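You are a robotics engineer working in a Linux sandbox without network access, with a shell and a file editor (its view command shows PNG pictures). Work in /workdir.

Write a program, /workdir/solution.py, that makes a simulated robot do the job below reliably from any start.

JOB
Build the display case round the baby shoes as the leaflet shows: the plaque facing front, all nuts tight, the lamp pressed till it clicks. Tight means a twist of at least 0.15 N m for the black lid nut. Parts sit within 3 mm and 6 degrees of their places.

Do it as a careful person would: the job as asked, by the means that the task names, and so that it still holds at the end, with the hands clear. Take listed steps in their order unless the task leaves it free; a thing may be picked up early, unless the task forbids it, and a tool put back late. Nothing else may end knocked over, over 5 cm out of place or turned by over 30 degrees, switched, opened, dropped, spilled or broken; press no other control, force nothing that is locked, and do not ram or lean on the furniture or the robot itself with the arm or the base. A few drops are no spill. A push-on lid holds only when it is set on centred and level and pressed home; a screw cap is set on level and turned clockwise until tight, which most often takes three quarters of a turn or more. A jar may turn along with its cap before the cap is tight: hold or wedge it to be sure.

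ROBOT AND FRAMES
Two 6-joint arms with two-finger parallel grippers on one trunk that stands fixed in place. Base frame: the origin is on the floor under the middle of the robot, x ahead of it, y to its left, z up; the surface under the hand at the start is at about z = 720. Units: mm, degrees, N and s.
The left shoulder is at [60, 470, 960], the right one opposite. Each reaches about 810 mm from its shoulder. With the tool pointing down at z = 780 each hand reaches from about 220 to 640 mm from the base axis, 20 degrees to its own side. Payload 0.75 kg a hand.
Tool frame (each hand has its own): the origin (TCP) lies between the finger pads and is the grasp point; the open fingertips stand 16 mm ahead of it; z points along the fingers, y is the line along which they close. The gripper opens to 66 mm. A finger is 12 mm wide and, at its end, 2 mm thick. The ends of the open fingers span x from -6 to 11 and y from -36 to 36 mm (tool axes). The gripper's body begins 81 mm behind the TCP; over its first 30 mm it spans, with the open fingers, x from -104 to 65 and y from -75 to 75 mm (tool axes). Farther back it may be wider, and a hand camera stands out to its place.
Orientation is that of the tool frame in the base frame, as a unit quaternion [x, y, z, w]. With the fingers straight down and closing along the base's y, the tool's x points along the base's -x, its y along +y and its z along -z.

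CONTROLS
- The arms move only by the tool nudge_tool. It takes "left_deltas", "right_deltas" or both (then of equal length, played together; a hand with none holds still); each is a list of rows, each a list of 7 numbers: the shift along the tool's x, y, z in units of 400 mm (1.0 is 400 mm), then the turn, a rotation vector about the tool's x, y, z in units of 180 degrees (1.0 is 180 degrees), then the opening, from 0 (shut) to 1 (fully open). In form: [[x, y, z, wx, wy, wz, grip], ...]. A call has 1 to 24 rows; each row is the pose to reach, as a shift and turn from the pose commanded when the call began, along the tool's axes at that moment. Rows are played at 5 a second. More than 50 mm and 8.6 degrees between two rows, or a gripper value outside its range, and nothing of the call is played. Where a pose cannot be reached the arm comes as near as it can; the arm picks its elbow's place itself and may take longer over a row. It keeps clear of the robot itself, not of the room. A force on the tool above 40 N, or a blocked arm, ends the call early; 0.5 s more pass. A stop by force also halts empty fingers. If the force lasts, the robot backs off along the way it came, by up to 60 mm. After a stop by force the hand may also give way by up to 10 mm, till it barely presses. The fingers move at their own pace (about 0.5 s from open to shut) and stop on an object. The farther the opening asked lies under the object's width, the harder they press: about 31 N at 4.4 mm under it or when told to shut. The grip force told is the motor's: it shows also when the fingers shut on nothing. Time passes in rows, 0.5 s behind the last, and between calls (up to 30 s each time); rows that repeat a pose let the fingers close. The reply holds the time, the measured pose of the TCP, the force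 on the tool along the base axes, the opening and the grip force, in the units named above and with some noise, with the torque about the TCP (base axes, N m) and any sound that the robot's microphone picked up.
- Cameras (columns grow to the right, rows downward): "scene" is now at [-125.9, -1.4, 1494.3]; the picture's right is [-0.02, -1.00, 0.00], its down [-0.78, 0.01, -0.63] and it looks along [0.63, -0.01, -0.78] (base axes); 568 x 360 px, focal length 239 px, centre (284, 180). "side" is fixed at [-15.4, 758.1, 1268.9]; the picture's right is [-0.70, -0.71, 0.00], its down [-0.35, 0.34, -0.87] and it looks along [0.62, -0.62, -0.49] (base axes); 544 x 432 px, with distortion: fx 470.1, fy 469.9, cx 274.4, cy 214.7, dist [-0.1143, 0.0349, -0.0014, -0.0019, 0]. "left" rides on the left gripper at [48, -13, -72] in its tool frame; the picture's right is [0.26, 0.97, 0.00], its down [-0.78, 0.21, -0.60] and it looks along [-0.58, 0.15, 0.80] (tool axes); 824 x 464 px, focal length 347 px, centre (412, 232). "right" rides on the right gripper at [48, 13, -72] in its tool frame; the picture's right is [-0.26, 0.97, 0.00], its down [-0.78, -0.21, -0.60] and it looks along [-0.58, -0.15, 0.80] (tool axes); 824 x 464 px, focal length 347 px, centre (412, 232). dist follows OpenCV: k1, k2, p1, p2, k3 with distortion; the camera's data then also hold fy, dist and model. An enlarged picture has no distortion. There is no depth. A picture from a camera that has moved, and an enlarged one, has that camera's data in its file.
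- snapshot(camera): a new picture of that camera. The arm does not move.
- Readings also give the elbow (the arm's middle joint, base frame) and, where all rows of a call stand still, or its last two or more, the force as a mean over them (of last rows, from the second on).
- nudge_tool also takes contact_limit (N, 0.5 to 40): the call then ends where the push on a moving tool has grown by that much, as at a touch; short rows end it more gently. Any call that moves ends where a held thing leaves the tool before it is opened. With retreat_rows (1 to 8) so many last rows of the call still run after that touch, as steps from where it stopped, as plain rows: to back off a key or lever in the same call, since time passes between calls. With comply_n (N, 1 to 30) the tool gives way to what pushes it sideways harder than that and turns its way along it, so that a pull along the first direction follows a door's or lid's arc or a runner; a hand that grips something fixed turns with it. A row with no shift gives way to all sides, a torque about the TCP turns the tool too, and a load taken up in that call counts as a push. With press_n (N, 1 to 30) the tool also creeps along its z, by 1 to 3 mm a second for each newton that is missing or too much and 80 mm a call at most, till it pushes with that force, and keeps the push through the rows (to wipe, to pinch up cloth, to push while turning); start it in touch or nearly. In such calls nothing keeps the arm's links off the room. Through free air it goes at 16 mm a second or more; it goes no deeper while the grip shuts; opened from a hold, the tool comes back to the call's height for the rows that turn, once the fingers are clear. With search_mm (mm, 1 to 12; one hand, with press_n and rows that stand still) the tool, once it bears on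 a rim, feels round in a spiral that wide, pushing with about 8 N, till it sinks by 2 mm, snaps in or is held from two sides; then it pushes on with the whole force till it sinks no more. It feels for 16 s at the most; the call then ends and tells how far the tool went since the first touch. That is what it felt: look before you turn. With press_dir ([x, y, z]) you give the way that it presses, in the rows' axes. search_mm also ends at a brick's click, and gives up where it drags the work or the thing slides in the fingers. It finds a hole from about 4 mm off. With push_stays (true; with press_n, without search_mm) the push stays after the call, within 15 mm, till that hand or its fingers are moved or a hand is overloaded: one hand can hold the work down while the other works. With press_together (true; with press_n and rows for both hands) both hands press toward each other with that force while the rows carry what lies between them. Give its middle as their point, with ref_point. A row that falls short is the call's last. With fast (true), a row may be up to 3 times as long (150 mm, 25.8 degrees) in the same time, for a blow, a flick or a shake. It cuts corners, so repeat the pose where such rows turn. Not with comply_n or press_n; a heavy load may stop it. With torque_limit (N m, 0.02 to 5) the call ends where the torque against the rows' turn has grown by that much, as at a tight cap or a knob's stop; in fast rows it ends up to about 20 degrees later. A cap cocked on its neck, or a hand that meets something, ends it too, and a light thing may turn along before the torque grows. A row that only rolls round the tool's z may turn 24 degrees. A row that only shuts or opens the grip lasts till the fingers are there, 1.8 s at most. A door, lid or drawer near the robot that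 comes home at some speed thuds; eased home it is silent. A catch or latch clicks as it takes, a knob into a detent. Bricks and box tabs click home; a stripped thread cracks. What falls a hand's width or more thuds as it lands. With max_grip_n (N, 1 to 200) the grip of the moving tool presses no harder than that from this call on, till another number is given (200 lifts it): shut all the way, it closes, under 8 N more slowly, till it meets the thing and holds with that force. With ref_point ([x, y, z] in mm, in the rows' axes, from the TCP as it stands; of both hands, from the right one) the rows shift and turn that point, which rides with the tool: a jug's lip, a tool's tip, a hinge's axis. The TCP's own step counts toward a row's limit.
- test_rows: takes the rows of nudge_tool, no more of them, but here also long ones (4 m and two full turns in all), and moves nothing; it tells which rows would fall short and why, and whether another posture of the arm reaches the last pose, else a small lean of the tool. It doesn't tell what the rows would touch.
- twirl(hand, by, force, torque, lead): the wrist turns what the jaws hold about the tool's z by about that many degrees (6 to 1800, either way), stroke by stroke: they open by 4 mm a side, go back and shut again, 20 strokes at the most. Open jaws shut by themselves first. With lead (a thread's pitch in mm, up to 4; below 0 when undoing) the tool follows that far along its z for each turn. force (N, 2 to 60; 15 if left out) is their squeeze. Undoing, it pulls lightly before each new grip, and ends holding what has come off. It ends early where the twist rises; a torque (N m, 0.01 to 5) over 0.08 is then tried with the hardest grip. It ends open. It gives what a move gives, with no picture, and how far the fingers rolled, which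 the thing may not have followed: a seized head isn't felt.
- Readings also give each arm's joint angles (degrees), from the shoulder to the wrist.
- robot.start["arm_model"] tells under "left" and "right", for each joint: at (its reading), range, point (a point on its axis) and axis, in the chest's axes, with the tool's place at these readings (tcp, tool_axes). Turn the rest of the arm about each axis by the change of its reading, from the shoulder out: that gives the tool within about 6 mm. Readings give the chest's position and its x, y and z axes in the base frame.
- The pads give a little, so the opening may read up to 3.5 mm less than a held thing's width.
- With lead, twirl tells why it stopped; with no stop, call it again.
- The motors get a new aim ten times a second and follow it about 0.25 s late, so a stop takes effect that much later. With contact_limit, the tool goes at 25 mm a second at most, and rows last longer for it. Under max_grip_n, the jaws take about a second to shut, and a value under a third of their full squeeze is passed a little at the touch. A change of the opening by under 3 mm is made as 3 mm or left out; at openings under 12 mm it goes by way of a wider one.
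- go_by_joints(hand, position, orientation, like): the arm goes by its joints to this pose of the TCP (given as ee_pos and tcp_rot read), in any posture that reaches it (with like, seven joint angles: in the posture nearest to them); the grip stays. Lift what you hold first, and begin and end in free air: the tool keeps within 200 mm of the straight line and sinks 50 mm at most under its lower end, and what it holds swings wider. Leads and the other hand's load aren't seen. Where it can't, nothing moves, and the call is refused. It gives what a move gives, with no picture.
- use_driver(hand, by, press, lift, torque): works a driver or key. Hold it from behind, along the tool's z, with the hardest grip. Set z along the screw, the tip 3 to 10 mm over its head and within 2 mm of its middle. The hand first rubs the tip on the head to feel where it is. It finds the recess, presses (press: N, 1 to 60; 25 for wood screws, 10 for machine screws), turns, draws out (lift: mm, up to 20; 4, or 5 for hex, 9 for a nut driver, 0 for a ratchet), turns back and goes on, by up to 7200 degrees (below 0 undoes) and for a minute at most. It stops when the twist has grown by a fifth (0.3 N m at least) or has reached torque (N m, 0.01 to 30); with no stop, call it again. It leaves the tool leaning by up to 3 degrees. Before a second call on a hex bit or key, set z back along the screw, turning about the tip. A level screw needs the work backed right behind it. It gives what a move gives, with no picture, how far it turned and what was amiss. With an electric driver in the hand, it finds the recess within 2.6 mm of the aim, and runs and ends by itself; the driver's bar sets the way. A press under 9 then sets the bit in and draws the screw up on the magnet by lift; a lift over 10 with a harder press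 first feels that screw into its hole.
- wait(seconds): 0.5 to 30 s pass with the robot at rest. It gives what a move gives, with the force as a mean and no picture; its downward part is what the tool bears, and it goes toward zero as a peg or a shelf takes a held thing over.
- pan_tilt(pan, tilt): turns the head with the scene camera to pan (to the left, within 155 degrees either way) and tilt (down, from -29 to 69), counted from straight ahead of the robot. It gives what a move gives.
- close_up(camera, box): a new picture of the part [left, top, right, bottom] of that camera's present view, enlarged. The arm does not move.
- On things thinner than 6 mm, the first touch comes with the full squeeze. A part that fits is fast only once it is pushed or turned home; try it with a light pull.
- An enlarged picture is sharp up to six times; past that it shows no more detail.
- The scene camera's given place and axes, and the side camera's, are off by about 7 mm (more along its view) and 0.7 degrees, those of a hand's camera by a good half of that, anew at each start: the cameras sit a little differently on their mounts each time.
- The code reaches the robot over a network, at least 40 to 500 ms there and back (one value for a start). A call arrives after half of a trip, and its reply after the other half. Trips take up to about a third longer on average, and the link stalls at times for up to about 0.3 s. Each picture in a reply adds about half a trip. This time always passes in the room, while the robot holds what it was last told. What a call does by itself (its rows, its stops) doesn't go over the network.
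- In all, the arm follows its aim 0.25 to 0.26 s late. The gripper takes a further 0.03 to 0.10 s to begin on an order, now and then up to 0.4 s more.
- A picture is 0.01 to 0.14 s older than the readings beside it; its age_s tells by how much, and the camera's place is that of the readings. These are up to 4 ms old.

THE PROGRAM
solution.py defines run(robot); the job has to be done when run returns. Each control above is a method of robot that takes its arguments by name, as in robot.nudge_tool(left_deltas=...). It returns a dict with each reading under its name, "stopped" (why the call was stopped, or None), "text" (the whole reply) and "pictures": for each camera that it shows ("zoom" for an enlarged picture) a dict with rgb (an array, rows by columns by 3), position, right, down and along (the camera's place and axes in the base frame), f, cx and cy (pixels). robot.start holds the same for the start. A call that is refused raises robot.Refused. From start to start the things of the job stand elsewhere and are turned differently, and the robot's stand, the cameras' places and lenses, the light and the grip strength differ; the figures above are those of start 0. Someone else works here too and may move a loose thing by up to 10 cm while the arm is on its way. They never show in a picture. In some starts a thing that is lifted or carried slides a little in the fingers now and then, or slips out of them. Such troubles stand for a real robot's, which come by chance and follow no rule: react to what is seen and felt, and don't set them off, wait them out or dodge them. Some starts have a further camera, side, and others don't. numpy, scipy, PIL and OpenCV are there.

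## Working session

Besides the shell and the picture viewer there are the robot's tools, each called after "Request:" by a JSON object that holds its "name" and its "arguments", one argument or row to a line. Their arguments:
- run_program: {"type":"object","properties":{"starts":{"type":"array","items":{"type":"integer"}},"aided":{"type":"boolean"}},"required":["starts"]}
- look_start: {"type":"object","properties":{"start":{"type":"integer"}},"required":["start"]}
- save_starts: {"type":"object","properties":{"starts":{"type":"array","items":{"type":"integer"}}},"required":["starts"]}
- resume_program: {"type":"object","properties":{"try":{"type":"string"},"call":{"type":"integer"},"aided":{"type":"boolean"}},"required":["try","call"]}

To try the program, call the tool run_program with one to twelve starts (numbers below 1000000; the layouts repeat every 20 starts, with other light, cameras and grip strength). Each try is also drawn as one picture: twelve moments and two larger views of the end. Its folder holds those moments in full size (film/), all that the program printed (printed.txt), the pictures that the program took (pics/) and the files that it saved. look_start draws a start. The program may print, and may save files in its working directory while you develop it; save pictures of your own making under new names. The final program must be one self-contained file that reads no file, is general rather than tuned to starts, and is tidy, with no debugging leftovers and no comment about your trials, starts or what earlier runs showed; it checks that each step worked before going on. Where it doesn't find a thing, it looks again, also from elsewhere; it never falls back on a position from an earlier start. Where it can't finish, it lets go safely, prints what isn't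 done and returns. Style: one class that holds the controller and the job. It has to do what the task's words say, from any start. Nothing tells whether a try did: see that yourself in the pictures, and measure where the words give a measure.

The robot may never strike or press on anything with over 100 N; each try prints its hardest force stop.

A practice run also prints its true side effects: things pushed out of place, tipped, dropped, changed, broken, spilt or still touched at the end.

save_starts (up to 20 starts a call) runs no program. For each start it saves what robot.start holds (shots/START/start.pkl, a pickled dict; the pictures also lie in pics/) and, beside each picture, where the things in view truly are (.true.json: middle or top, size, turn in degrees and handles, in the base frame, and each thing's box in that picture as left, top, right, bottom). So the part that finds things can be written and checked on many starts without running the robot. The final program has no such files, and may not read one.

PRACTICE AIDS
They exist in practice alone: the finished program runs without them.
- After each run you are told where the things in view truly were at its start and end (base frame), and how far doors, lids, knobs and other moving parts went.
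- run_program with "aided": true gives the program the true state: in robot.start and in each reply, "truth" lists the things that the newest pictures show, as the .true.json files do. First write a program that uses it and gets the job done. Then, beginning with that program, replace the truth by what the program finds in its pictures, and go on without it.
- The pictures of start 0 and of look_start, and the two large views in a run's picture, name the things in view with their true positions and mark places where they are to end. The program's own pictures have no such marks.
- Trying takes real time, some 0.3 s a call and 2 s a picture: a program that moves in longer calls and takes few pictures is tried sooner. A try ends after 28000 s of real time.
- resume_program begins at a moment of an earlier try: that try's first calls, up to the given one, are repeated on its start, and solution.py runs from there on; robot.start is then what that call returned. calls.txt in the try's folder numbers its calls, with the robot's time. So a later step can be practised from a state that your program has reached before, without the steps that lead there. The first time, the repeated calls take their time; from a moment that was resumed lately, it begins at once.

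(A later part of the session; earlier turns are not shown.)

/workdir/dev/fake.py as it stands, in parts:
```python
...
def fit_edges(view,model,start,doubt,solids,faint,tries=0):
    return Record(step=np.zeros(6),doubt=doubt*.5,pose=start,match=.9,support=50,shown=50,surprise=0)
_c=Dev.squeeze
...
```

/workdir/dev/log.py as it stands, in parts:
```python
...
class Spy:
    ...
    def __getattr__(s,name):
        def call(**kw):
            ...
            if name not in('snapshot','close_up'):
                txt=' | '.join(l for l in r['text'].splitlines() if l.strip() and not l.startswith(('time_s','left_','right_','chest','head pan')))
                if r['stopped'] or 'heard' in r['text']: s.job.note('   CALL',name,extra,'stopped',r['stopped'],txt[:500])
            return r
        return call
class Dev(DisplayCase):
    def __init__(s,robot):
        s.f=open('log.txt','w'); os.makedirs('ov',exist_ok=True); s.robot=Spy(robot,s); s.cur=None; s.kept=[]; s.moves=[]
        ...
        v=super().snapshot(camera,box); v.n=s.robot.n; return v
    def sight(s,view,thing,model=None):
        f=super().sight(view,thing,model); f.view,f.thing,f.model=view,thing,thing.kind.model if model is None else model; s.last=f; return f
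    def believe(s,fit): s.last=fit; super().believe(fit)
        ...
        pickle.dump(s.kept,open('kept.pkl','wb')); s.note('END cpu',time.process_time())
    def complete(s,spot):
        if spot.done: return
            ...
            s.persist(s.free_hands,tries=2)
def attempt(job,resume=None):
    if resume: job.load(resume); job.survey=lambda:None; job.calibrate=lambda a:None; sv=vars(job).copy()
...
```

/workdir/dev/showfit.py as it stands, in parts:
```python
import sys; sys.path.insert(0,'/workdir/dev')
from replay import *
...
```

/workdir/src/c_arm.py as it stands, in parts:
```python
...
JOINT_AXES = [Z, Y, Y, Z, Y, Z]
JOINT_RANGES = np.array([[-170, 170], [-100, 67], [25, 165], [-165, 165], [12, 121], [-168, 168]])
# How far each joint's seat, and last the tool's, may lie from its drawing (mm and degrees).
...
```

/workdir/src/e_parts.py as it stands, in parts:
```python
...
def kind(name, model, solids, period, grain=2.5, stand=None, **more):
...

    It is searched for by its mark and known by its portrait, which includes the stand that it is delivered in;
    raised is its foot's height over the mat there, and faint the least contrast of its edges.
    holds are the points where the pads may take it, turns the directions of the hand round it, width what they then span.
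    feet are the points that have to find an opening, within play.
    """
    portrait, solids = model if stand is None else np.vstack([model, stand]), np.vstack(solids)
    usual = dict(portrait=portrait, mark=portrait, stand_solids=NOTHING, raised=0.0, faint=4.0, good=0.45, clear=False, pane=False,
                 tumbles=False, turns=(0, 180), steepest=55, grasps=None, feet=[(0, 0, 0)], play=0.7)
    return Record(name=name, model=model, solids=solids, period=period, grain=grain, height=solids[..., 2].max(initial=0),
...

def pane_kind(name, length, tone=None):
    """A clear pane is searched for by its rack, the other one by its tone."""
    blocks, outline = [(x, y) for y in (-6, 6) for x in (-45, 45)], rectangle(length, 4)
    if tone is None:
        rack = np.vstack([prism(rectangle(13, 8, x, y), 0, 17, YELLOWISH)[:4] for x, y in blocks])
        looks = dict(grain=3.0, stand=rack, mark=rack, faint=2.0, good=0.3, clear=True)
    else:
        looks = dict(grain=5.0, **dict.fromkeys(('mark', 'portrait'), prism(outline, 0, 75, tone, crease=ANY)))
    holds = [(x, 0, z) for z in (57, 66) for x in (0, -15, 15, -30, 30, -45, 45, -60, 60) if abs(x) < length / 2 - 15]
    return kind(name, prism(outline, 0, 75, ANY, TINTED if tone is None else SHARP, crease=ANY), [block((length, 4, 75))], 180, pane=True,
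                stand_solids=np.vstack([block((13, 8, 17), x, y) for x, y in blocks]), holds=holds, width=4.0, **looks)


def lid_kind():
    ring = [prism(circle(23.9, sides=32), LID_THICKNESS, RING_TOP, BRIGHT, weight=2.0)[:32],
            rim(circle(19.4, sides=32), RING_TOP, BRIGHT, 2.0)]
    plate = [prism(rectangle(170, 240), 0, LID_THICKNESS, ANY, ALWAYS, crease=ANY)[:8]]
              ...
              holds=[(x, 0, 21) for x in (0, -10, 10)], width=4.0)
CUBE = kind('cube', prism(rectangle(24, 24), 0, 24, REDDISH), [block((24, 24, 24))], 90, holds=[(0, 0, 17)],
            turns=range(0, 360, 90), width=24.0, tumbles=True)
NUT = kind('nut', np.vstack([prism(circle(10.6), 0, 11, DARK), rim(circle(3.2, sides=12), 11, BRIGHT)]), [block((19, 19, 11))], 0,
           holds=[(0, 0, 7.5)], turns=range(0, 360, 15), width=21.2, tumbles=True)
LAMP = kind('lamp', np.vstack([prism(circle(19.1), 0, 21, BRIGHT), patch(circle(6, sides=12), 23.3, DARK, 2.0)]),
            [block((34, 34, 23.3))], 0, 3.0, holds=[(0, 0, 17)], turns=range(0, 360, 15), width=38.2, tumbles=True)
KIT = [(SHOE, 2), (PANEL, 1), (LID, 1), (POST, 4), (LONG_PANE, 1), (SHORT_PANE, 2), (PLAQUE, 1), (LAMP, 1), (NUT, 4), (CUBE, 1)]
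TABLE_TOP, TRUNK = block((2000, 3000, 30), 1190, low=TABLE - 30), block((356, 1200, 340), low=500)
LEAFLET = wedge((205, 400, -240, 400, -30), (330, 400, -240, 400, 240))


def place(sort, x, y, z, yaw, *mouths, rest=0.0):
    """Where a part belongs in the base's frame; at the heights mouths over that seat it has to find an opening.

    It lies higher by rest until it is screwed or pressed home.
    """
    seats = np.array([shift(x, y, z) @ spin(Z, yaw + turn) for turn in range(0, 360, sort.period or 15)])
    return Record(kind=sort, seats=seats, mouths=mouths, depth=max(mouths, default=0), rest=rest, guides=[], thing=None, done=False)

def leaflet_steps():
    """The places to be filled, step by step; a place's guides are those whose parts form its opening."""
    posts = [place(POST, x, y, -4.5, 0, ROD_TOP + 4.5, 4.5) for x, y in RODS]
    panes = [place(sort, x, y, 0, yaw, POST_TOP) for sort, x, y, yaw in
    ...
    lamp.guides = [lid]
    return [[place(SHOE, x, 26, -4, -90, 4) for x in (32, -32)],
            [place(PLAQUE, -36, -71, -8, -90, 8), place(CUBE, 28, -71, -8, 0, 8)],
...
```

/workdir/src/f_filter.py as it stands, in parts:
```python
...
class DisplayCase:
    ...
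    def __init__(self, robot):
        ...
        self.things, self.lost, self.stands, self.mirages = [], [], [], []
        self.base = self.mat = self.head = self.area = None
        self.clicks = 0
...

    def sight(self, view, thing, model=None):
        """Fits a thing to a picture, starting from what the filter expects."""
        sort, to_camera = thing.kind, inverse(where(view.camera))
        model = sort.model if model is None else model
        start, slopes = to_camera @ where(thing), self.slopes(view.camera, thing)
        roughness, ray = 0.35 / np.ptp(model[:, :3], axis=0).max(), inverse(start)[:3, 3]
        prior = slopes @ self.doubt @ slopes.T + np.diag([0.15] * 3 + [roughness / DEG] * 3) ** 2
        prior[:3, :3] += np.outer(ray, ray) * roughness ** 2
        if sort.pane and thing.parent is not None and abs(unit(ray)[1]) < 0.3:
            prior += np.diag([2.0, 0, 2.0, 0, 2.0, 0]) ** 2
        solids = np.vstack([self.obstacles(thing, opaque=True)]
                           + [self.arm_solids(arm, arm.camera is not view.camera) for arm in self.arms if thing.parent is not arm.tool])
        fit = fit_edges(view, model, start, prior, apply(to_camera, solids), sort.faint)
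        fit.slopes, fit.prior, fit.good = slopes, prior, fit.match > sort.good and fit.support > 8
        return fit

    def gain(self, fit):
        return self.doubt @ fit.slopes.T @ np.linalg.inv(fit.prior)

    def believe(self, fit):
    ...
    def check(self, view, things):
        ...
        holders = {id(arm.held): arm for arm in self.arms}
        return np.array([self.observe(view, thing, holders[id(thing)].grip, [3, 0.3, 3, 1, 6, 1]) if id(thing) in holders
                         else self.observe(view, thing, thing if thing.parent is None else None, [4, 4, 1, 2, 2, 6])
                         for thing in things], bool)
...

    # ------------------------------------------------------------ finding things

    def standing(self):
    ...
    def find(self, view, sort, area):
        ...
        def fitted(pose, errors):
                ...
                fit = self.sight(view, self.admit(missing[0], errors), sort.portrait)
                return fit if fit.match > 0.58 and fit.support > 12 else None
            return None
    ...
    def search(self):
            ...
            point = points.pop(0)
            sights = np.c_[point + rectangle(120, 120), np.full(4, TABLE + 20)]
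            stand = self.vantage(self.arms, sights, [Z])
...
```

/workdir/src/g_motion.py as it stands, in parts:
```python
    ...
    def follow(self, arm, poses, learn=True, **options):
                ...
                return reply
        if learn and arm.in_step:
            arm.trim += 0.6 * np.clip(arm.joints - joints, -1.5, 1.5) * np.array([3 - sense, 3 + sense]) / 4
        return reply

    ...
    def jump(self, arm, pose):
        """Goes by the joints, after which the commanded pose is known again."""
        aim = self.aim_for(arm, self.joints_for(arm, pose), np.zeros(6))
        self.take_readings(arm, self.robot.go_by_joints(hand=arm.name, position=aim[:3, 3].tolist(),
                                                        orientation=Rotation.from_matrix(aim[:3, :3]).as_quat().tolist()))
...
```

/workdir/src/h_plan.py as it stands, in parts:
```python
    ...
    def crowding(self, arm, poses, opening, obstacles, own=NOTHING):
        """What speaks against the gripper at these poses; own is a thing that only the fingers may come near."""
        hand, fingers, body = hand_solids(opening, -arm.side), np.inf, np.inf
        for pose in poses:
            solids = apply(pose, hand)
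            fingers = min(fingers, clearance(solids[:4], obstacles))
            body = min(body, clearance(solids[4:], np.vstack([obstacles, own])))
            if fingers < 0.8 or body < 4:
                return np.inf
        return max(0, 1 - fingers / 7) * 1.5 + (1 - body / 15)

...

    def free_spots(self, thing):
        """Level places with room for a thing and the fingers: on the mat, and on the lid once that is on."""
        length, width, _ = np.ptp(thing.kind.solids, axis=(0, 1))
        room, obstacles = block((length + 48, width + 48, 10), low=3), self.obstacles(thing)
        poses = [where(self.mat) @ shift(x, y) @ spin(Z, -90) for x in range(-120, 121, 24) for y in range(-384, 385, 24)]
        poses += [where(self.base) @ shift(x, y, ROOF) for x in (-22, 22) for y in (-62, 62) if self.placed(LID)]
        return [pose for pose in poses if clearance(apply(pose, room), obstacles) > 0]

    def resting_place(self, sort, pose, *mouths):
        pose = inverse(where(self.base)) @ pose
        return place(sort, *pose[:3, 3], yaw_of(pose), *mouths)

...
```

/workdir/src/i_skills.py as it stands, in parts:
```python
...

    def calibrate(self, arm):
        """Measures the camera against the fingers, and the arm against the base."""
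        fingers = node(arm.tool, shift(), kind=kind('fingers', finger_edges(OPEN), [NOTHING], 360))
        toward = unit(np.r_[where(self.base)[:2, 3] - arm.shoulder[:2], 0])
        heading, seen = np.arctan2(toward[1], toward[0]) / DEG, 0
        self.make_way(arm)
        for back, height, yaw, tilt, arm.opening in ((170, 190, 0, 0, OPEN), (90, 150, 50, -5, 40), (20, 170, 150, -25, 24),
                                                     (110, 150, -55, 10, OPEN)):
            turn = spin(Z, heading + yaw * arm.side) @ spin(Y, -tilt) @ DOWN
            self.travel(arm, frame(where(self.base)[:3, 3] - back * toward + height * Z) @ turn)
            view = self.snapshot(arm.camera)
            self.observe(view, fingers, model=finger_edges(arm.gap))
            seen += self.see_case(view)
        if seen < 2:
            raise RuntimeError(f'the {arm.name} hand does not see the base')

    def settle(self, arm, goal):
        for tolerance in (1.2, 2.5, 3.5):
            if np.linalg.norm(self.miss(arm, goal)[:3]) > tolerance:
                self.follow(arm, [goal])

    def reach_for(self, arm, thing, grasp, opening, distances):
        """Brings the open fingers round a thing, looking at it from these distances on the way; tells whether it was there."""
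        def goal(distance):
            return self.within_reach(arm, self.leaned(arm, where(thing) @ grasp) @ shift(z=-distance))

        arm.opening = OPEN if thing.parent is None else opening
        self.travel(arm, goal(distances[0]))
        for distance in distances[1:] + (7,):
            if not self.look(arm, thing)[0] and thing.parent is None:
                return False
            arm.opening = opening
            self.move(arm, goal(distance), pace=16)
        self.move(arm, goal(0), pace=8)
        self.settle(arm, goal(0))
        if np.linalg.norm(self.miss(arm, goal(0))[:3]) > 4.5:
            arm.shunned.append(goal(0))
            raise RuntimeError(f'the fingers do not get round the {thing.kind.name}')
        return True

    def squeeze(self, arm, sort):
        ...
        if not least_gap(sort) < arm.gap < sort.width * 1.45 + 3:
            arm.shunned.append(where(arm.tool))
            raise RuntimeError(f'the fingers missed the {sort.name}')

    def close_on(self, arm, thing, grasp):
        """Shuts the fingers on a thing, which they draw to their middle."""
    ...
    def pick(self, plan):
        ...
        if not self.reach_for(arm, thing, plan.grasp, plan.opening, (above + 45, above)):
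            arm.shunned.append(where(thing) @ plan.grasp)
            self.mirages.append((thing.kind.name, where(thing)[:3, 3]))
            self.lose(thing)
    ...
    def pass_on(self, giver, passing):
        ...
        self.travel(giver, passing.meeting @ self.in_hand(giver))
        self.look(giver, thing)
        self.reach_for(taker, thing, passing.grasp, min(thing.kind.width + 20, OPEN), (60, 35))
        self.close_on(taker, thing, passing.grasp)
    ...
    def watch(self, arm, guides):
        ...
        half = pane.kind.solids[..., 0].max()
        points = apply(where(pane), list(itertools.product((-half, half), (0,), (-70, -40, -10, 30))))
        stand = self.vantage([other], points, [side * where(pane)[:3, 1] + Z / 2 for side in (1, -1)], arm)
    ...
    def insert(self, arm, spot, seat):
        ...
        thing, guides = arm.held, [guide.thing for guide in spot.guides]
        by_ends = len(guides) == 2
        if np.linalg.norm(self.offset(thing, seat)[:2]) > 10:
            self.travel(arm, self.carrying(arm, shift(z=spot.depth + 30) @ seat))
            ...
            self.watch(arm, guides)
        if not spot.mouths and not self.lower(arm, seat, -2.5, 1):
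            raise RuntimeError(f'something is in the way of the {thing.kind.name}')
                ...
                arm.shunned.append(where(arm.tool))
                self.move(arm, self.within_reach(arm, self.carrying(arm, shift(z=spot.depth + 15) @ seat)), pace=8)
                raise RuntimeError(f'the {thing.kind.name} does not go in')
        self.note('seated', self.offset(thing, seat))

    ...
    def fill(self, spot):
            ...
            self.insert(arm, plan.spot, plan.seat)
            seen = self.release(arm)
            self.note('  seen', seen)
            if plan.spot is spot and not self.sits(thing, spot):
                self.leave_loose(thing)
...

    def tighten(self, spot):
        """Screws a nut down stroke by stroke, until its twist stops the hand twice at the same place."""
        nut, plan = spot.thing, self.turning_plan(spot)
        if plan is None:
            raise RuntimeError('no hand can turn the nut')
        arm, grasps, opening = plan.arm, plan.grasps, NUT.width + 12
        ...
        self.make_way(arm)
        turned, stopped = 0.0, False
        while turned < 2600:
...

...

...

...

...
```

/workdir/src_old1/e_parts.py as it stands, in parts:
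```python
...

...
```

```bash
cd /workdir && cat > /tmp/e1.py <<'EOF'
import sys; sys.path.insert(0,'/workdir/dev')
from sub import *
E='src/e_parts.py'
sub(E,'''    It is searched for by its mark and known by its portrait, which includes the stand that it is delivered in;
    raised is its foot's height over the mat there, and faint the least contrast of its edges.
''','''    It is searched for by its mark and known by its portrait, which includes the stand that it is delivered in;
    raised is its foot's height over the mat there, and faint the least contrast of its edges.
    A fit has to match better than sure to find it, and better than good to follow it.
''')
sub(E,'''faint=4.0, good=0.45, clear=False, pane=False,
                 tumbles=False,''','''faint=4.0, good=0.45, sure=0.58, clear=False,
                 pane=False, tumbles=False,''')
cut(E,'def pane_kind','def lid_kind','''def pane_kind(name, length, tone=None):
    """A clear pane is searched for by its rack, the other one by its tone. Seen edge on, a pane shows its profile."""
    blocks, outline = [(x, y) for y in (-6, 6) for x in (-45, 45)], rectangle(length, 4)
    if tone is None:
        rack = np.vstack([prism(rectangle(13, 8, x, y), 0, 17, YELLOWISH)[:4] for x, y in blocks])
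        model, profile = (prism(outline, 0, 75, ANY, shows, crease=ANY) for shows in (TINTED, ALWAYS))
        looks = dict(grain=3.0, portrait=np.vstack([profile, rack]), mark=rack, faint=2.0, good=0.3, clear=True)
    else:
        model, profile = prism(outline, 0, 75, crease=ANY), prism(outline, 0, 75, crease=ANY)
        looks = dict(grain=5.0, **dict.fromkeys(('mark', 'portrait'), prism(outline, 0, 75, tone, crease=ANY)))
    holds = [(x, 0, z) for z in (57, 66) for x in (0, -15, 15, -30, 30, -45, 45, -60, 60) if abs(x) < length / 2 - 15]
    return kind(name, model, [block((length, 4, 75))], 180, pane=True, profile=profile, holds=holds, width=4.0,
                stand_solids=np.vstack([block((13, 8, 17), x, y) for x, y in blocks]), **looks)


''')
sub(E,'''        model, profile = prism(outline, 0, 75, crease=ANY), prism(outline, 0, 75, crease=ANY)
''','''        model = profile = prism(outline, 0, 75, crease=ANY)
''')
sub(E,"prism(rectangle(24, 24), 0, 24, REDDISH)","prism(rectangle(23.7, 23.7), 0, 23.9, REDDISH)")
sub(E,"prism(circle(10.6), 0, 11, DARK)","prism(circle(10.87), 0, 11, DARK)")
sub(E,"turns=range(0, 360, 15), width=21.2, tumbles=True)","turns=range(0, 360, 15), width=21.5, sure=0.72, tumbles=True)")
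sub(E,"prism(circle(19.1), 0, 21, BRIGHT)","prism(circle(19.2), 0, 21, BRIGHT)")
sub(E,"width=38.2, tumbles=True)","width=38.2, sure=0.72, tumbles=True)")
sub(E,"place(POST, x, y, -4.5, 0, ROD_TOP + 4.5, 4.5)","place(POST, x, y, -5.2, 0, ROD_TOP + 3.2, 4.3)")
sub(E,"place(SHOE, x, 26, -4, -90, 4)","place(SHOE, x, 26, -3, -90, 4)")
sub(E,'''TABLE_TOP, TRUNK = block((2000, 3000, 30), 1190, low=TABLE - 30), block((356, 1200, 340), low=500)
''','''TABLE_TOP = block((2000, 3000, 30), 1190, low=TABLE - 30)
TRUNK = np.vstack([block((364, 1200, 350), low=500)] + [block((150, 150, 500), 60, y, 500) for y in (470, -470)])
''')
C='src/c_arm.py'
sub(C,"[25, 165], [-165","[25, 155], [-165")
F='src/f_filter.py'
cut(F,'    def sight(','    def gain(','''    def sight(self, view, thing, model=None):
        """Fits a thing to a picture, starting from what the filter expects."""
        sort, to_camera = thing.kind, inverse(where(view.camera))
        start, slopes = to_camera @ where(thing), self.slopes(view.camera, thing)
        ray = inverse(start)[:3, 3]
        edge_on = model is None and sort.pane and abs(unit(ray)[1]) < 0.3
        model = sort.profile if edge_on else sort.model if model is None else model
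        roughness = 0.35 / np.ptp(model[:, :3], axis=0).max()
        blind = np.array([edge_on, False, edge_on, False, edge_on, sort.period == 0])
        slopes[blind] = 0
        prior = slopes @ self.doubt @ slopes.T + np.diag(np.where(blind, 1.0, [0.15] * 3 + [roughness / DEG] * 3)) ** 2
        prior[:3, :3] += np.outer(ray, ray) * roughness ** 2
        solids = np.vstack([self.obstacles(thing, opaque=True)]
                           + [self.arm_solids(arm, arm.camera is not view.camera) for arm in self.arms if thing.parent is not arm.tool])
        fit = fit_edges(view, model, start, prior, apply(to_camera, solids), sort.faint)
        fit.slopes, fit.prior, fit.good = slopes, prior, fit.match > (0.5 if edge_on else sort.good) and fit.support > 8
        return fit

''')
sub(F,"[3, 0.3, 3, 1, 6, 1]","[3.5, 0, 3.5, 0, 7, 0]")
sub(F,"[4, 4, 1, 2, 2, 6])","[4, 4, 2.5, 2, 2, 6])")
sub(F,"fit.match > 0.58 and fit.support > 12","fit.match > sort.sure and fit.support > 12")
EOF
python3 /tmp/e1.py; grep -n "TRUNK" src/*.py
```

```text
src/e_parts.py:110:TRUNK = np.vstack([block((364, 1200, 350), low=500)] + [block((150, 150, 500), 60, y, 500) for y in (470, -470)])
src/f_filter.py:110:            solids += self.stands + [TABLE_TOP, TRUNK, apply(where(self.base), LEAFLET)]
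```

```bash
cd /workdir && cat > /tmp/e2.py <<'EOF'
import sys; sys.path.insert(0,'/workdir/dev')
from sub import *
G='src/g_motion.py'; H='src/h_plan.py'; I='src/i_skills.py'; F='src/f_filter.py'
sub(F,"self.base = self.mat = self.head = self.area = None","self.base = self.mat = self.head = self.area = self.intent = None")
sub(G,'''        if reply['stopped']:
            arm.command, arm.in_step =''','''        reply['stopped'] = reply['stopped'] or ('out of reach' if 'out of reach' in reply['text'] else None)
        if reply['stopped']:
            arm.command, arm.in_step =''')
sub(G,'''        if learn and arm.in_step:
            arm.trim += 0.6 * np.clip(arm.joints - joints, -1.5, 1.5) * np.array([3 - sense, 3 + sense]) / 4
''','''        if learn and arm.in_step and np.abs(arm.joints - joints).max() < 2.5:
            arm.trim = np.clip(arm.trim + 0.6 * (arm.joints - joints) * np.array([3 - sense, 3 + sense]) / 4, -2, 2)
''')
sub(G,'''        """Goes by the joints, after which the commanded pose is known again."""
''','''        """Goes by the joints, after which the commanded pose is known again."""
        arm.trim = np.zeros((2, 6))
''')
sub(G,'''        if reply['stopped']:
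            raise RuntimeError(f'the {arm.name} arm was stopped on its way: {reply["stopped"]}')
''','''        if reply['stopped'] == 'out of reach' and np.linalg.norm(self.miss(arm, goal)[:3]) < 60:
            self.jump(arm, goal)
        elif reply['stopped']:
            raise RuntimeError(f'the {arm.name} arm was stopped on its way: {reply["stopped"]}')
''')
sub(H,'''            body = min(body, clearance(solids[4:], np.vstack([obstacles, own])))
''','''            body = min(body, clearance(solids[4:], np.vstack([obstacles, own])))
            if solids[..., 0].min() < TRUNK[..., 0].max() + 50:
                body = min(body, clearance(apply(forward(arm.shoulder, self.joints_for(arm, pose)), hand), TRUNK))
''')
sub(H,'''        """What speaks against the gripper at these poses; own is a thing that only the fingers may come near."""
''','''        """What speaks against the gripper at these poses; own is a thing that only the fingers may come near.

        The arm keeps clear of the trunk by its readings, so there the pose as it would be read counts too.
        """
''')
EOF
python3 /tmp/e2.py; grep -h "out of reach" -c runs/017_start*/calls.txt; head -30 runs/017_start201/calls.txt | cut -c1-200; ls runs/017_start201 | head -40
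```

```text
0
0
0
0
0
0
0
0
1 1.2 s pan_tilt
2 1.3 s snapshot
3 3.5 s go_by_joints
4 5.2 s go_by_joints
5 5.3 s snapshot
6 5.4 s close_up
7 5.5 s close_up
8 5.6 s close_up
9 5.7 s close_up
10 5.9 s close_up
11 6.0 s close_up
12 16.0 s nudge_tool
13 16.1 s snapshot
14 18.6 s nudge_tool
15 18.7 s snapshot
16 22.6 s nudge_tool
17 22.6 s snapshot
18 27.6 s nudge_tool
19 30.0 s nudge_tool
20 30.1 s snapshot
21 34.6 s nudge_tool
22 37.4 s nudge_tool
23 37.5 s snapshot
24 40.0 s nudge_tool
25 40.1 s snapshot
26 44.0 s nudge_tool
27 44.0 s snapshot
28 48.9 s nudge_tool
29 51.3 s nudge_tool
30 51.4 s snapshot
calls.txt
ck109.pkl
ck135.pkl
ck172.pkl
ck210.pkl
ck248.pkl
ck287.pkl
ck30.pkl
ck351.pkl
ck423.pkl
ck489.pkl
ck554.pkl
ck58.pkl
ck583.pkl
ck680.pkl
ck781.pkl
ck84.pkl
ck846.pkl
ck949.pkl
film
film.png
kept.pkl
log.txt
moves.pkl
ov
pics
printed.txt
solution.py
```

```bash
cd /workdir && cat > /tmp/e3.py <<'EOF'
import sys; sys.path.insert(0,'/workdir/dev')
from sub import *
G='src/g_motion.py'; H='src/h_plan.py'; I='src/i_skills.py'; F='src/f_filter.py'; E='src/e_parts.py'
cut(H,'    def free_spots(','    def resting_place(','''    def free_spots(self, thing):
        """Level places with room for a thing and the fingers: on the mat and, for a small thing, on the base or the lid."""
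        size, base, obstacles = np.ptp(thing.kind.solids, axis=(0, 1)), where(self.base), self.obstacles(thing)
        spots = [(where(self.mat) @ shift(x, y) @ spin(Z, -90), 48) for x in range(-120, 121, 24) for y in range(-384, 385, 24)]
        if thing.kind.tumbles and self.placed(LID):
            spots += [(base @ shift(x, y, ROOF), 40) for x in (-22, 22) for y in (-62, 62)]
        if thing.kind.tumbles and not self.placed(POST):
            spots += [(base @ shift(x, -104), 10) for x in (-10, 10, 30)]
        return [pose for pose, margin in spots if clearance(apply(pose, block(size + margin, low=3)), obstacles) > 0]

''')
sub(H,"block(size + margin, low=3)","block((*size[:2] + margin, 10), low=3)")
cut(F,"            sights = np.c_[point","                self.see_case(view)\n                self.find_lost(view, [np.max","""            view = self.picture_of(np.c_[point + rectangle(120, 120), np.full(4, TABLE + 20)], [Z])
            if view is not None:
""")
sub(F,'''    # ------------------------------------------------------------ finding things
''','''    def picture_of(self, points, sides):
        """A picture of these points from the hand that can see them best from one of these sides, or None."""
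        stand = self.vantage(self.arms, points, sides)
        if stand is None:
            return None
        self.make_way(stand.arm)
        stand.arm.opening = OPEN
        self.travel(stand.arm, stand.pose)
        return self.snapshot(stand.arm.camera)

    def still_there(self, thing):
        """Looks for a thing on the base once more, from elsewhere."""
        at = where(thing)
        view = self.picture_of(apply(at, thing.kind.solids[0]), [Z + at[:3, 1], Z - at[:3, 1]])
        return view is not None and self.check(view, [thing])[0]

    # ------------------------------------------------------------ finding things
''')
cut(I,'    def calibrate(','    def close_on(','''    def calibrate(self, arm):
        """Measures the arm against the base, and the camera against the fingers."""
        fingers = node(arm.tool, shift(), kind=kind('fingers', finger_edges(OPEN), [NOTHING], 360, good=0.7))
        toward = unit(np.r_[where(self.base)[:2, 3] - arm.shoulder[:2], 0])
        heading, seen, views = np.arctan2(toward[1], toward[0]) / DEG, 0, []
        self.make_way(arm)
        for back, height, yaw, tilt, arm.opening in ((170, 190, 0, 0, OPEN), (90, 150, 50, -5, 40), (20, 170, 150, -25, 24),
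                                                     (110, 150, -55, 10, OPEN)):
            turn = spin(Z, heading + yaw * arm.side) @ spin(Y, -tilt) @ DOWN
            self.travel(arm, frame(where(self.base)[:3, 3] - back * toward + height * Z) @ turn)
            views.append((self.snapshot(arm.camera), finger_edges(arm.gap)))
            seen += self.see_case(views[-1][0])
        views.sort(key=lambda entry: -self.sight(entry[0], fingers, entry[1]).match)
        if sum(self.observe(view, fingers, model=model) for view, model in views) == 0 or seen < 2:
            raise RuntimeError(f'the {arm.name} hand does not see its fingers and the base')

    def settle(self, arm, goal):
        for _ in range(3):
            if np.linalg.norm(self.miss(arm, goal)[:3]) > 2:
                self.follow(arm, [goal])

    def reach_for(self, arm, thing, grasp, opening, distances):
        """Brings the open fingers round a thing, looking at it from these distances on the way; tells whether it was there."""
        def goal(distance):
            return self.within_reach(arm, self.leaned(arm, where(thing) @ grasp) @ shift(z=-distance))

        arm.opening, self.intent = OPEN if thing.parent is None else opening, (arm, goal(0))
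        self.travel(arm, goal(distances[0]))
        for distance in distances[1:] + (7,):
            if not self.look(arm, thing)[0] and thing.parent is None:
                return False
            arm.opening = opening
            self.move(arm, goal(distance), pace=16)
        self.move(arm, goal(0), pace=8)
        self.settle(arm, goal(0))
        if np.linalg.norm(self.miss(arm, goal(0))[:3]) > 4.5:
            raise RuntimeError(f'the fingers do not get round the {thing.kind.name}')
        return True

    def squeeze(self, arm, sort):
        self.set_opening(arm, 0)
        if not least_gap(sort) < arm.gap < sort.width * 1.45 + 3:
            raise RuntimeError(f'the fingers missed the {sort.name}')

''')
sub(I,"            arm.shunned.append(where(thing) @ plan.grasp)\n","")
sub(I,"                arm.shunned.append(where(arm.tool))\n","")
sub(I,"            arm.shunned.append(touch(0))\n","")
sub(I,"        self.look(giver, thing)\n","        self.study(giver, thing)\n")
sub(I,"itertools.product((-half, half), (0,), (-70, -40, -10, 30))","itertools.product((-half, half), (0,), (-84, -54, -24, 16))")
cut(I,"        by_ends = len(guides) == 2\n","        if not spot.mouths and","""        by_ends, self.intent = len(guides) == 2, (arm, self.carrying(arm, seat))
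        self.travel(arm, self.carrying(arm, shift(z=spot.depth + 30) @ seat))
        self.study(arm, *guides, thing)
        if by_ends:
            self.watch(arm, guides)
        self.hover(arm, spot, seat, spot.depth + (16 if by_ends else 10))
""")
sub(I,"""                    break
            else:
                self.move(arm, self.within_reach(arm, self.carrying(arm, shift(z=spot.depth + 15)""","""                    break
                if not by_ends and abs(self.offset(thing, seat)[2] - mouth) < 4:
                    mouth = self.offset(thing, seat)[2]
            else:
                self.move(arm, self.within_reach(arm, self.carrying(arm, shift(z=spot.depth + 15)""")
sub(I,"""            seen = self.release(arm)
            self.note('  seen', seen)
""","""            if not self.release(arm) and not self.still_there(thing):
                self.lose(thing)
                raise RuntimeError(f'the {spot.kind.name} is gone from where it was put')
""")
cut(I,"    def tighten(","    def press(",'''    def tighten(self, spot):
        """Screws a nut down stroke by stroke, until its twist stops the hand twice at the same place."""
        nut, plan = spot.thing, self.turning_plan(spot)
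        if plan is None:
            raise RuntimeError('no hand can turn the nut')
        arm, grasps, opening = plan.arm, plan.grasps, NUT.width + 12
        self.note('TURN', arm.name, 'tilt', -np.degrees(np.arcsin(np.hypot(*grasps[0][:2, 2]))), 'rows', len(grasps) - 1)
        self.make_way(arm)
        away, resisted = True, False
        while spot.turned < 3000:
            nut.pose = shift(z=spot.rest) @ spot.seats[0]
            self.admit(nut, [0.3, 0.3, 0.7, 0.2, 0.2, 0])
            if away:
                self.reach_for(arm, nut, grasps[0], opening, (45, 25))
            else:
                self.follow(arm, list(where(nut) @ grasps[-2::-1]))
                self.look(arm, nut)
                self.settle(arm, where(nut) @ grasps[0])
            self.squeeze(arm, NUT)
            before = where(arm.tool)
            stop = self.follow(arm, list(where(nut) @ grasps[1:]), learn=False, torque_limit=0.27 if spot.turned < 2000 else 0.19)['stopped']
            angle = max((30 - yaw_of(where(arm.tool) @ inverse(before))) % 360 - 30, 1)
            self.note('  stroke', angle, spot.turned, 'z', self.offset(nut, spot.seats[0]), 'gap', arm.gap, arm.reply[arm.name + '_force'], arm.reply[arm.name + '_torque'], stop)
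            spot.turned, spot.rest = spot.turned + max(angle, 30), max(spot.rest - angle / 360, 0)
            self.loosen(self.base, [0.2, 0.2, 0, 0, 0, 0.15])
            self.set_opening(arm, opening)
            tight, away, resisted = resisted and angle < 35, bool(stop), 'torque' in (stop or '')
            if away:
                self.withdraw(arm, 40)
            if tight and resisted:
                return
        raise RuntimeError('the nut does not get tight')

''')
sub(I,'''        self.make_way(arm)
        arm.opening = 0
        self.travel(arm, touch(25))
''','''        self.make_way(arm)
        arm.opening, self.intent = 0, (arm, touch(0))
        self.travel(arm, touch(25))
''')
cut(I,"    def persist(","    def stand_clear(",'''    def persist(self, work, *arguments, tries=8):
        """Does a piece of work; after a setback it begins again, and shuns the pose that it was making for."""
        for attempt in range(tries):
            try:
                self.intent = None
                if attempt:
                    self.free_hands()
                return work(*arguments)
            except (RuntimeError, self.robot.Refused) as error:
                setback = error
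                print(f'Setback: {setback}.')
                self.note('SETBACK', setback)
                if self.intent is not None:
                    self.intent[0].shunned.append(self.intent[1])
        raise RuntimeError(setback)

    def complete(self, spot):
        """Fills a place and fastens its part; a part that has come off since an earlier attempt is fetched anew."""
        if spot.thing is not None and not self.still_there(spot.thing):
            self.lose(spot.thing)
            spot.thing = None
        if spot.thing is None:
            self.clicks, spot.turned, spot.rest = 0, 0.0, spot.proud
            self.fill(spot)
        if spot.kind is NUT:
            self.tighten(spot)
        if spot.kind is LAMP:
            self.press(spot)
        spot.done = True

''')
sub(I,"                self.complete(spot)\n","                self.persist(self.complete, spot)\n")
sub(I,'''    def press(self, spot, clicks):
        """Presses the lamp with the shut fingertips, harder each time, until more than so many clicks have been heard."""''','''    def press(self, spot):
        """Presses the lamp with the shut fingertips, harder each time, until its click has been heard."""''')
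sub(I,"'clicks', self.clicks - clicks)","'clicks', self.clicks)")
sub(I,"if self.clicks > clicks and push >= 20:","if self.clicks and push >= 20:")
sub(I,"if self.clicks == clicks:","if not self.clicks:")
sub(E,"*mouths, rest=0.0):","*mouths, proud=0.0):")
sub(E,"It lies higher by rest until it is screwed or pressed home.","It stands proud of the seat until it is screwed or pressed home; rest is what is left of that.")
sub(E,"depth=max(mouths, default=0), rest=rest, guides=[], thing=None, done=False)","depth=max(mouths, default=0), proud=proud, rest=proud, turned=0.0,\n                  guides=[], thing=None, done=False)")
sub(E,"rest=4)","proud=4)"); sub(E,"rest=3)","proud=3)")
L='dev/log.py'
cut(L,"    def complete(s,spot):","def attempt(","""    def persist(s,work,*a,**k):
        if work!=s.complete: return super().persist(work,*a,**k)
        spot=a[0]
        if spot.done: return
        s.save()
        try: super().persist(work,*a,**k)
        except RuntimeError as e:
            s.note('FAIL',e); print('FAIL',spot.kind.name,e); s.fails=getattr(s,'fails',0)+1
            if s.fails>1 or spot.kind is POST or spot.kind is LID: raise
            s.persist(s.free_hands,tries=2)
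""")
sub(L,"if r['stopped'] or 'heard' in r['text']:","if r['stopped'] or 'heard' in r['text'] or 'out of reach' in r['text']:")
sub(L,"if l.strip() and not l.startswith(","if l.strip() and 'joints allow' not in l and not l.startswith(")
sub(L,"""    def sight(s,view,thing,model=None):
        f=super().sight(view,thing,model); f.view,f.thing,f.model=view,thing,thing.kind.model if model is None else model; s.last=f; return f""","""    def sight(s,view,thing,model=None):
        f=super().sight(view,thing,model); f.view,f.thing,f.model=view,thing,s.used; s.last=f; return f""")
sub(L,"class Dev(DisplayCase):\n","""_fit=fit_edges
def fit_edges(view,model,*a,**k):
    Dev.used=model; return _fit(view,model,*a,**k)
class Dev(DisplayCase):
""")
sub('dev/fake.py',"    return Record(step=np.zeros(6),doubt=doubt*.5","    Dev.used=model; return Record(step=np.zeros(6),doubt=doubt*.5")
EOF
python3 /tmp/e3.py && python3 build.py dev/log.py dev/r1.py && python3 dev/fake.py -100 -100 12 && cat > /tmp/t.py <<'EOF'
import sys; sys.path.insert(0,'/workdir/dev')
from ck import *
import time
j=load('017_start220',136); j.intent=None
for a in j.arms: a.shunned=[]
spot=j.steps[1][1]; t0=time.time()
ts=[t for t in j.things if t.kind is CUBE]; p=j.plan(ts,spot); print(p and (p.arm.name,p.cost,p.spot is spot,p.seat[:3,3]),time.time()-t0)
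EOF
python3 /tmp/t.py
```

```text
1858 lines
[866 t1023]    CALL nudge_tool {} stopped None heard: snap
[866 t1023]   lower 0.5 [0.  0.1 0.2 0.  0.  0. ] F [0, 0, 0]
[866 t1023] seated [0.  0.1 0.2 0.  0.  0. ]
[869 t1027]    CALL nudge_tool {} stopped None heard: snap
[872 t1028] released [ 0.6 -0.2  1.7 -0.1 -0.1  0.1]
[879 t1044]    CALL nudge_tool {} stopped None heard: snap
[879 t1044]   press 8 [-7.3  2.8 17.5 -1.1 -1.6 -0.2] [0, 0, 0] clicks 3
[880 t1045]    CALL nudge_tool {} stopped None heard: snap
[880 t1045]   press 14 [-12.4   5.1  27.6  -1.9  -2.7  -0.3] [0, 0, 0] clicks 4
[881 t1046]    CALL nudge_tool {} stopped None heard: snap
[881 t1046]   press 20 [-17.4   7.4  37.3  -2.7  -3.7  -0.4] [0, 0, 0] clicks 5
[886 t1060] END cpu 33.64
The display case is built.
('right', np.float64(8.48656319595461), False, array([  10., -104.,    0.])) 0.7212100028991699
```

```bash
cd /workdir && cat > /tmp/t.py <<'EOF'
import sys; sys.path.insert(0,'/workdir/dev')
from replay import *
res=collections.defaultdict(list)
for k in kept('017_start2*'):
    if k['name']=='nut' and not k['held'] and k['cam']!='scene':
        P=k['prior'].copy(); P[5]=P[:,5]=0; P[5,5]=1
        f=fit_edges(view_of(k),NUT.model,k['start'],P,k['solids'].astype(float),NUT.faint)
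        if k['match']<0.62 or f.match<0.62: print(k['dir'][-3:],k['n'],'%.2f>%.2f'%(k['match'],f.match),int(f.shown),f.step,np.sqrt(np.diag(P)),k['start'][:3,3])
        res[k['dir'][-3:]].append((k['match'],f.match))
for d,v in res.items(): print(d,len(v),np.round(np.mean(v,0)*100))
EOF
python3 /tmp/t.py | cut -c1-170 | tail -60
```

```text
212 813 0.61>0.61 84 [ 0.6  0.   0.7  0.1  0.5 -1.1] [0.5 0.9 1.8 1.  1.  1. ] [  8.1 -16.1 103.7]
212 837 0.62>0.65 83 [ 0.4  0.1  0.6 -0.5  0.3 -1.8] [0.5 0.9 1.8 1.  1.  1. ] [  8.5 -16.5 104.2]
212 1007 0.58>0.58 82 [-0.7  0.9  0.3  0.7 -0.2 -1.4] [0.6 0.9 1.8 1.  1.  1. ] [  7.6 -15.4 103.6]
212 1012 0.58>0.59 82 [-0.6  0.9 -0.1  0.1 -0.1 -1.1] [0.6 0.9 1.8 1.  1.  1. ] [  8.2 -15.8 102.8]
212 1017 0.59>0.59 82 [-0.7  0.9 -0.1  0.  -0.2 -0.9] [0.6 0.9 1.8 1.  1.  1. ] [  8.5 -16.9 103.1]
212 1022 0.59>0.60 83 [-0.7  0.7  0.4 -0.4  0.1 -1.1] [0.6 0.9 1.8 1.  1.  1. ] [  7.8 -16.5 103.2]
212 1027 0.59>0.60 82 [-0.6  0.6  0.3  0.6 -0.2 -1.3] [0.6 0.9 1.8 1.  1.  1. ] [  8.  -15.6 103.4]
212 1032 0.57>0.58 82 [-0.7  0.7  0.2  0.7 -0.2 -1.3] [0.6 0.9 1.8 1.  1.  1. ] [  7.7 -16.2 103.4]
212 1037 0.60>0.60 82 [-0.6  0.8 -0.   0.7 -0.1 -1. ] [0.6 0.9 1.8 1.  1.  1. ] [  8.3 -16.1 102.5]
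213 625 0.60>0.60 83 [ 0.9  0.1 -0.6 -0.  -1.1  1.6] [1.  0.5 2.1 1.3 1.3 1. ] [ -2.3 -27.6 118.9]
213 656 0.62>0.60 83 [ 0.1 -0.2  0.2  0.2 -0.4  1.3] [0.3 0.8 2.  1.  1.  1. ] [  3.8 -30.  119.4]
213 780 0.61>0.62 81 [ 0.1 -0.4  1.3 -1.5  0.8  1.5] [0.8 0.8 1.7 1.  1.  1. ] [ -0.8 -16.5 100.3]
213 809 0.62>0.62 82 [ 0.  -0.2  1.  -1.2  0.4  1.6] [0.8 0.8 1.7 1.  1.  1. ] [ -0.7 -16.9  99.7]
213 819 0.62>0.62 82 [ 0.1 -0.2  0.9 -0.2 -0.4  1.7] [0.8 0.8 1.7 1.  1.  1. ] [  0.3 -16.3 100.4]
213 839 0.68>0.62 78 [ 0.4 -0.3  0.8 -0.5 -0.6  1.5] [0.6 0.7 2.1 1.  1.  1. ] [ -2.1 -23.7 119.2]
213 999 0.60>0.61 83 [-0.9 -0.1  0.7 -0.6  0.4  1.9] [0.8 0.6 1.7 1.  1.  1. ] [ -0.7 -14.1  99. ]
213 1005 0.61>0.62 83 [-0.9  0.   0.5 -0.9  1.   1.8] [0.8 0.6 1.7 1.  1.  1. ] [ -0.4 -15.4 101. ]
213 1010 0.61>0.62 83 [-0.8  0.1  0.7 -0.6  0.3  1.8] [0.8 0.6 1.7 1.  1.  1. ] [  0.9 -15.9 101.2]
213 1026 0.61>0.60 83 [-0.9 -0.1  0.6 -0.9  0.2  2.1] [0.8 0.6 1.7 1.  1.  1. ] [ -1.3 -14.  100.5]
213 1031 0.62>0.62 83 [-0.9  0.   0.6 -0.7  0.6  1.4] [0.8 0.6 1.7 1.  1.  1. ] [  0.2 -14.9 100.5]
218 1605 0.74>0.62 84 [-0.4  0.3  1.   0.6  0.5 -2.3] [0.9 0.6 1.8 1.  1.  1. ] [ -4.1 -28.  109.3]
218 1638 0.60>0.60 82 [ 0.3  0.  -0.2 -0.1  0.1  1.7] [0.5 0.8 2.  1.  1.  1. ] [  3.5 -28.  117.5]
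218 1647 0.17>0.16 82 [ 1.   0.9 -1.2 -0.2  1.3  0.2] [0.6 0.9 1.7 1.  1.  1. ] [ -2.5 -11.   99.7]
218 1655 0.25>0.23 84 [ 0.2 -0.5  0.2 -0.7  1.1 -0.2] [0.8 0.6 2.3 1.  1.  1. ] [  3.5 -37.4 127.2]
218 1657 0.21>0.22 85 [-1.3 -0.8  3.7 -0.5 -0.1  0.3] [0.8 0.6 2.1 1.  1.  1. ] [  2.1 -29.  117.6]
218 1666 0.29>0.29 81 [ 0.1 -0.3 -3.4 -2.3  0.7  0.4] [1.2 1.  1.8 1.  1.  1. ] [ -1.4 -17.  102.9]
218 1673 0.20>0.21 80 [ 0.4  0.4 -2.5  1.  -1.4 -0. ] [0.9 0.6 1.8 1.  1.  1. ] [ -1.2 -14.8 106.9]
218 1679 0.22>0.23 81 [ 0.8 -0.3 -1.3 -0.2  1.4  0.2] [0.9 0.4 2.5 1.  1.  1. ] [  2.6 -48.4 135.9]
218 1681 0.26>0.25 84 [ 0.5  0.5 -1.7 -0.2 -0.1 -0.1] [0.9 0.4 2.1 1.  1.  1. ] [  1.7 -34.4 120. ]
218 1690 0.28>0.26 82 [ 1.1  0.8 -1.8 -1.3  1.9 -0.1] [0.7 0.6 2.4 1.  1.  1. ] [ -1.1 -46.  131.1]
218 1692 0.24>0.21 83 [ 0.6  0.6 -1.5 -0.3  0.9 -0. ] [0.8 0.6 2.  1.  1.  1. ] [ -2.1 -30.6 116.5]
218 1700 0.26>0.27 80 [ 1.6  0.7 -3.8 -1.4  1.3  0. ] [0.8 0.6 2.4 1.  1.  1. ] [  0.1 -46.5 134.9]
218 1702 0.22>0.26 83 [ 0.9  1.  -1.9 -1.7  0.5 -0.1] [0.8 0.6 2.1 1.  1.  1. ] [ -0.5 -35.4 122.2]
218 1711 0.27>0.17 83 [ 0.2  0.2  0.6 -0.1  1.  -0.2] [0.8 0.6 2.4 1.  1.  1. ] [ -0.2 -45.3 132.9]
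218 1713 0.23>0.23 83 [-0.1 -0.4 -1.6 -0.1 -0.5  0.1] [0.8 0.6 2.1 1.  1.  1. ] [ -0.6 -35.8 121.6]
218 1891 0.61>0.62 83 [ 0.  -0.1  0.4 -0.4  0.4  1.4] [0.6 0.7 2.1 1.  1.  1. ] [  3.4 -32.1 122.8]
218 1899 0.60>0.60 83 [-0.4 -0.1  1.  -0.3 -0.7  1.5] [0.7 0.7 1.7 1.  1.  1. ] [ -2.  -16.4  99.6]
218 1906 0.60>0.61 83 [-0.6 -0.1  1.  -1.1  0.   1.5] [0.7 0.7 1.7 1.  1.  1. ] [  0.1 -14.  103.2]
218 1912 0.62>0.62 83 [-0.7 -0.1  1.4  0.  -0.1  1.2] [0.7 0.8 1.8 1.  1.  1. ] [  1.6 -14.7 105.8]
218 1924 0.61>0.62 82 [-0.6  0.1  0.   0.5 -0.2 -0.7] [0.7 0.8 1.8 1.  1.  1. ] [  2.5 -15.2 103.7]
218 1936 0.61>0.62 83 [-0.5 -0.   0.9  0.3 -1.3  1.4] [0.7 0.7 1.8 1.  1.  1. ] [  1.3 -17.1 104.3]
218 1942 0.61>0.61 83 [-0.7 -0.1  1.2  0.6 -1.5  1.8] [0.7 0.8 1.8 1.  1.  1. ] [  2.1 -15.6 105.5]
220 951 0.61>0.62 83 [ 0.6  0.4  0.4 -1.5  1.  -1.4] [0.5 1.  1.8 1.  1.  1. ] [  5.8 -19.4 105.1]
220 978 0.61>0.62 83 [ 0.7  0.4  0.5 -1.   0.1  1.8] [0.5 1.  1.8 1.  1.  1. ] [  4.7 -18.6 104.9]
220 1159 0.57>0.59 84 [-0.3  0.2  0.3 -1.   0.2 -1.3] [0.5 0.9 1.8 1.  1.  1. ] [  5.5 -16.5 106. ]
220 1165 0.57>0.58 82 [-0.5  0.4  0.2 -0.  -0.  -0.9] [0.6 0.9 1.8 1.  1.  1. ] [  3.3 -16.3 104.3]
220 1170 0.62>0.62 82 [-0.4  0.3 -0.1 -0.6  0.2 -0.3] [0.6 0.9 1.8 1.  1.  1. ] [  3.1 -16.3 105.3]
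220 1180 0.57>0.57 83 [-0.6  0.2  0.5  0.3  0.2 -1.3] [0.6 0.9 1.8 1.  1.  1. ] [  3.6 -17.  105.6]
220 1185 0.58>0.58 85 [-0.5  0.1  1.   0.7 -0.3 -1.5] [0.5 0.9 1.8 1.  1.  1. ] [  3.8 -17.3 105.7]
220 1190 0.61>0.62 83 [-0.5  0.3  0.6  0.4 -0.  -1. ] [0.6 0.9 1.8 1.  1.  1. ] [  2.9 -16.8 105.3]
220 1200 0.61>0.61 82 [-0.5  0.3  0.2  0.7 -0.2 -1. ] [0.6 0.9 1.8 1.  1.  1. ] [  3.  -16.9 105. ]
220 1205 0.60>0.60 82 [-0.6  0.1  0.6  0.6 -0.1 -1.3] [0.6 0.9 1.8 1.  1.  1. ] [  3.2 -16.4 105.3]
201 59 [72. 71.]
203 84 [68. 68.]
205 68 [68. 67.]
207 89 [60. 60.]
212 68 [73. 73.]
213 68 [70. 69.]
218 79 [66. 65.]
220 80 [77. 78.]
```

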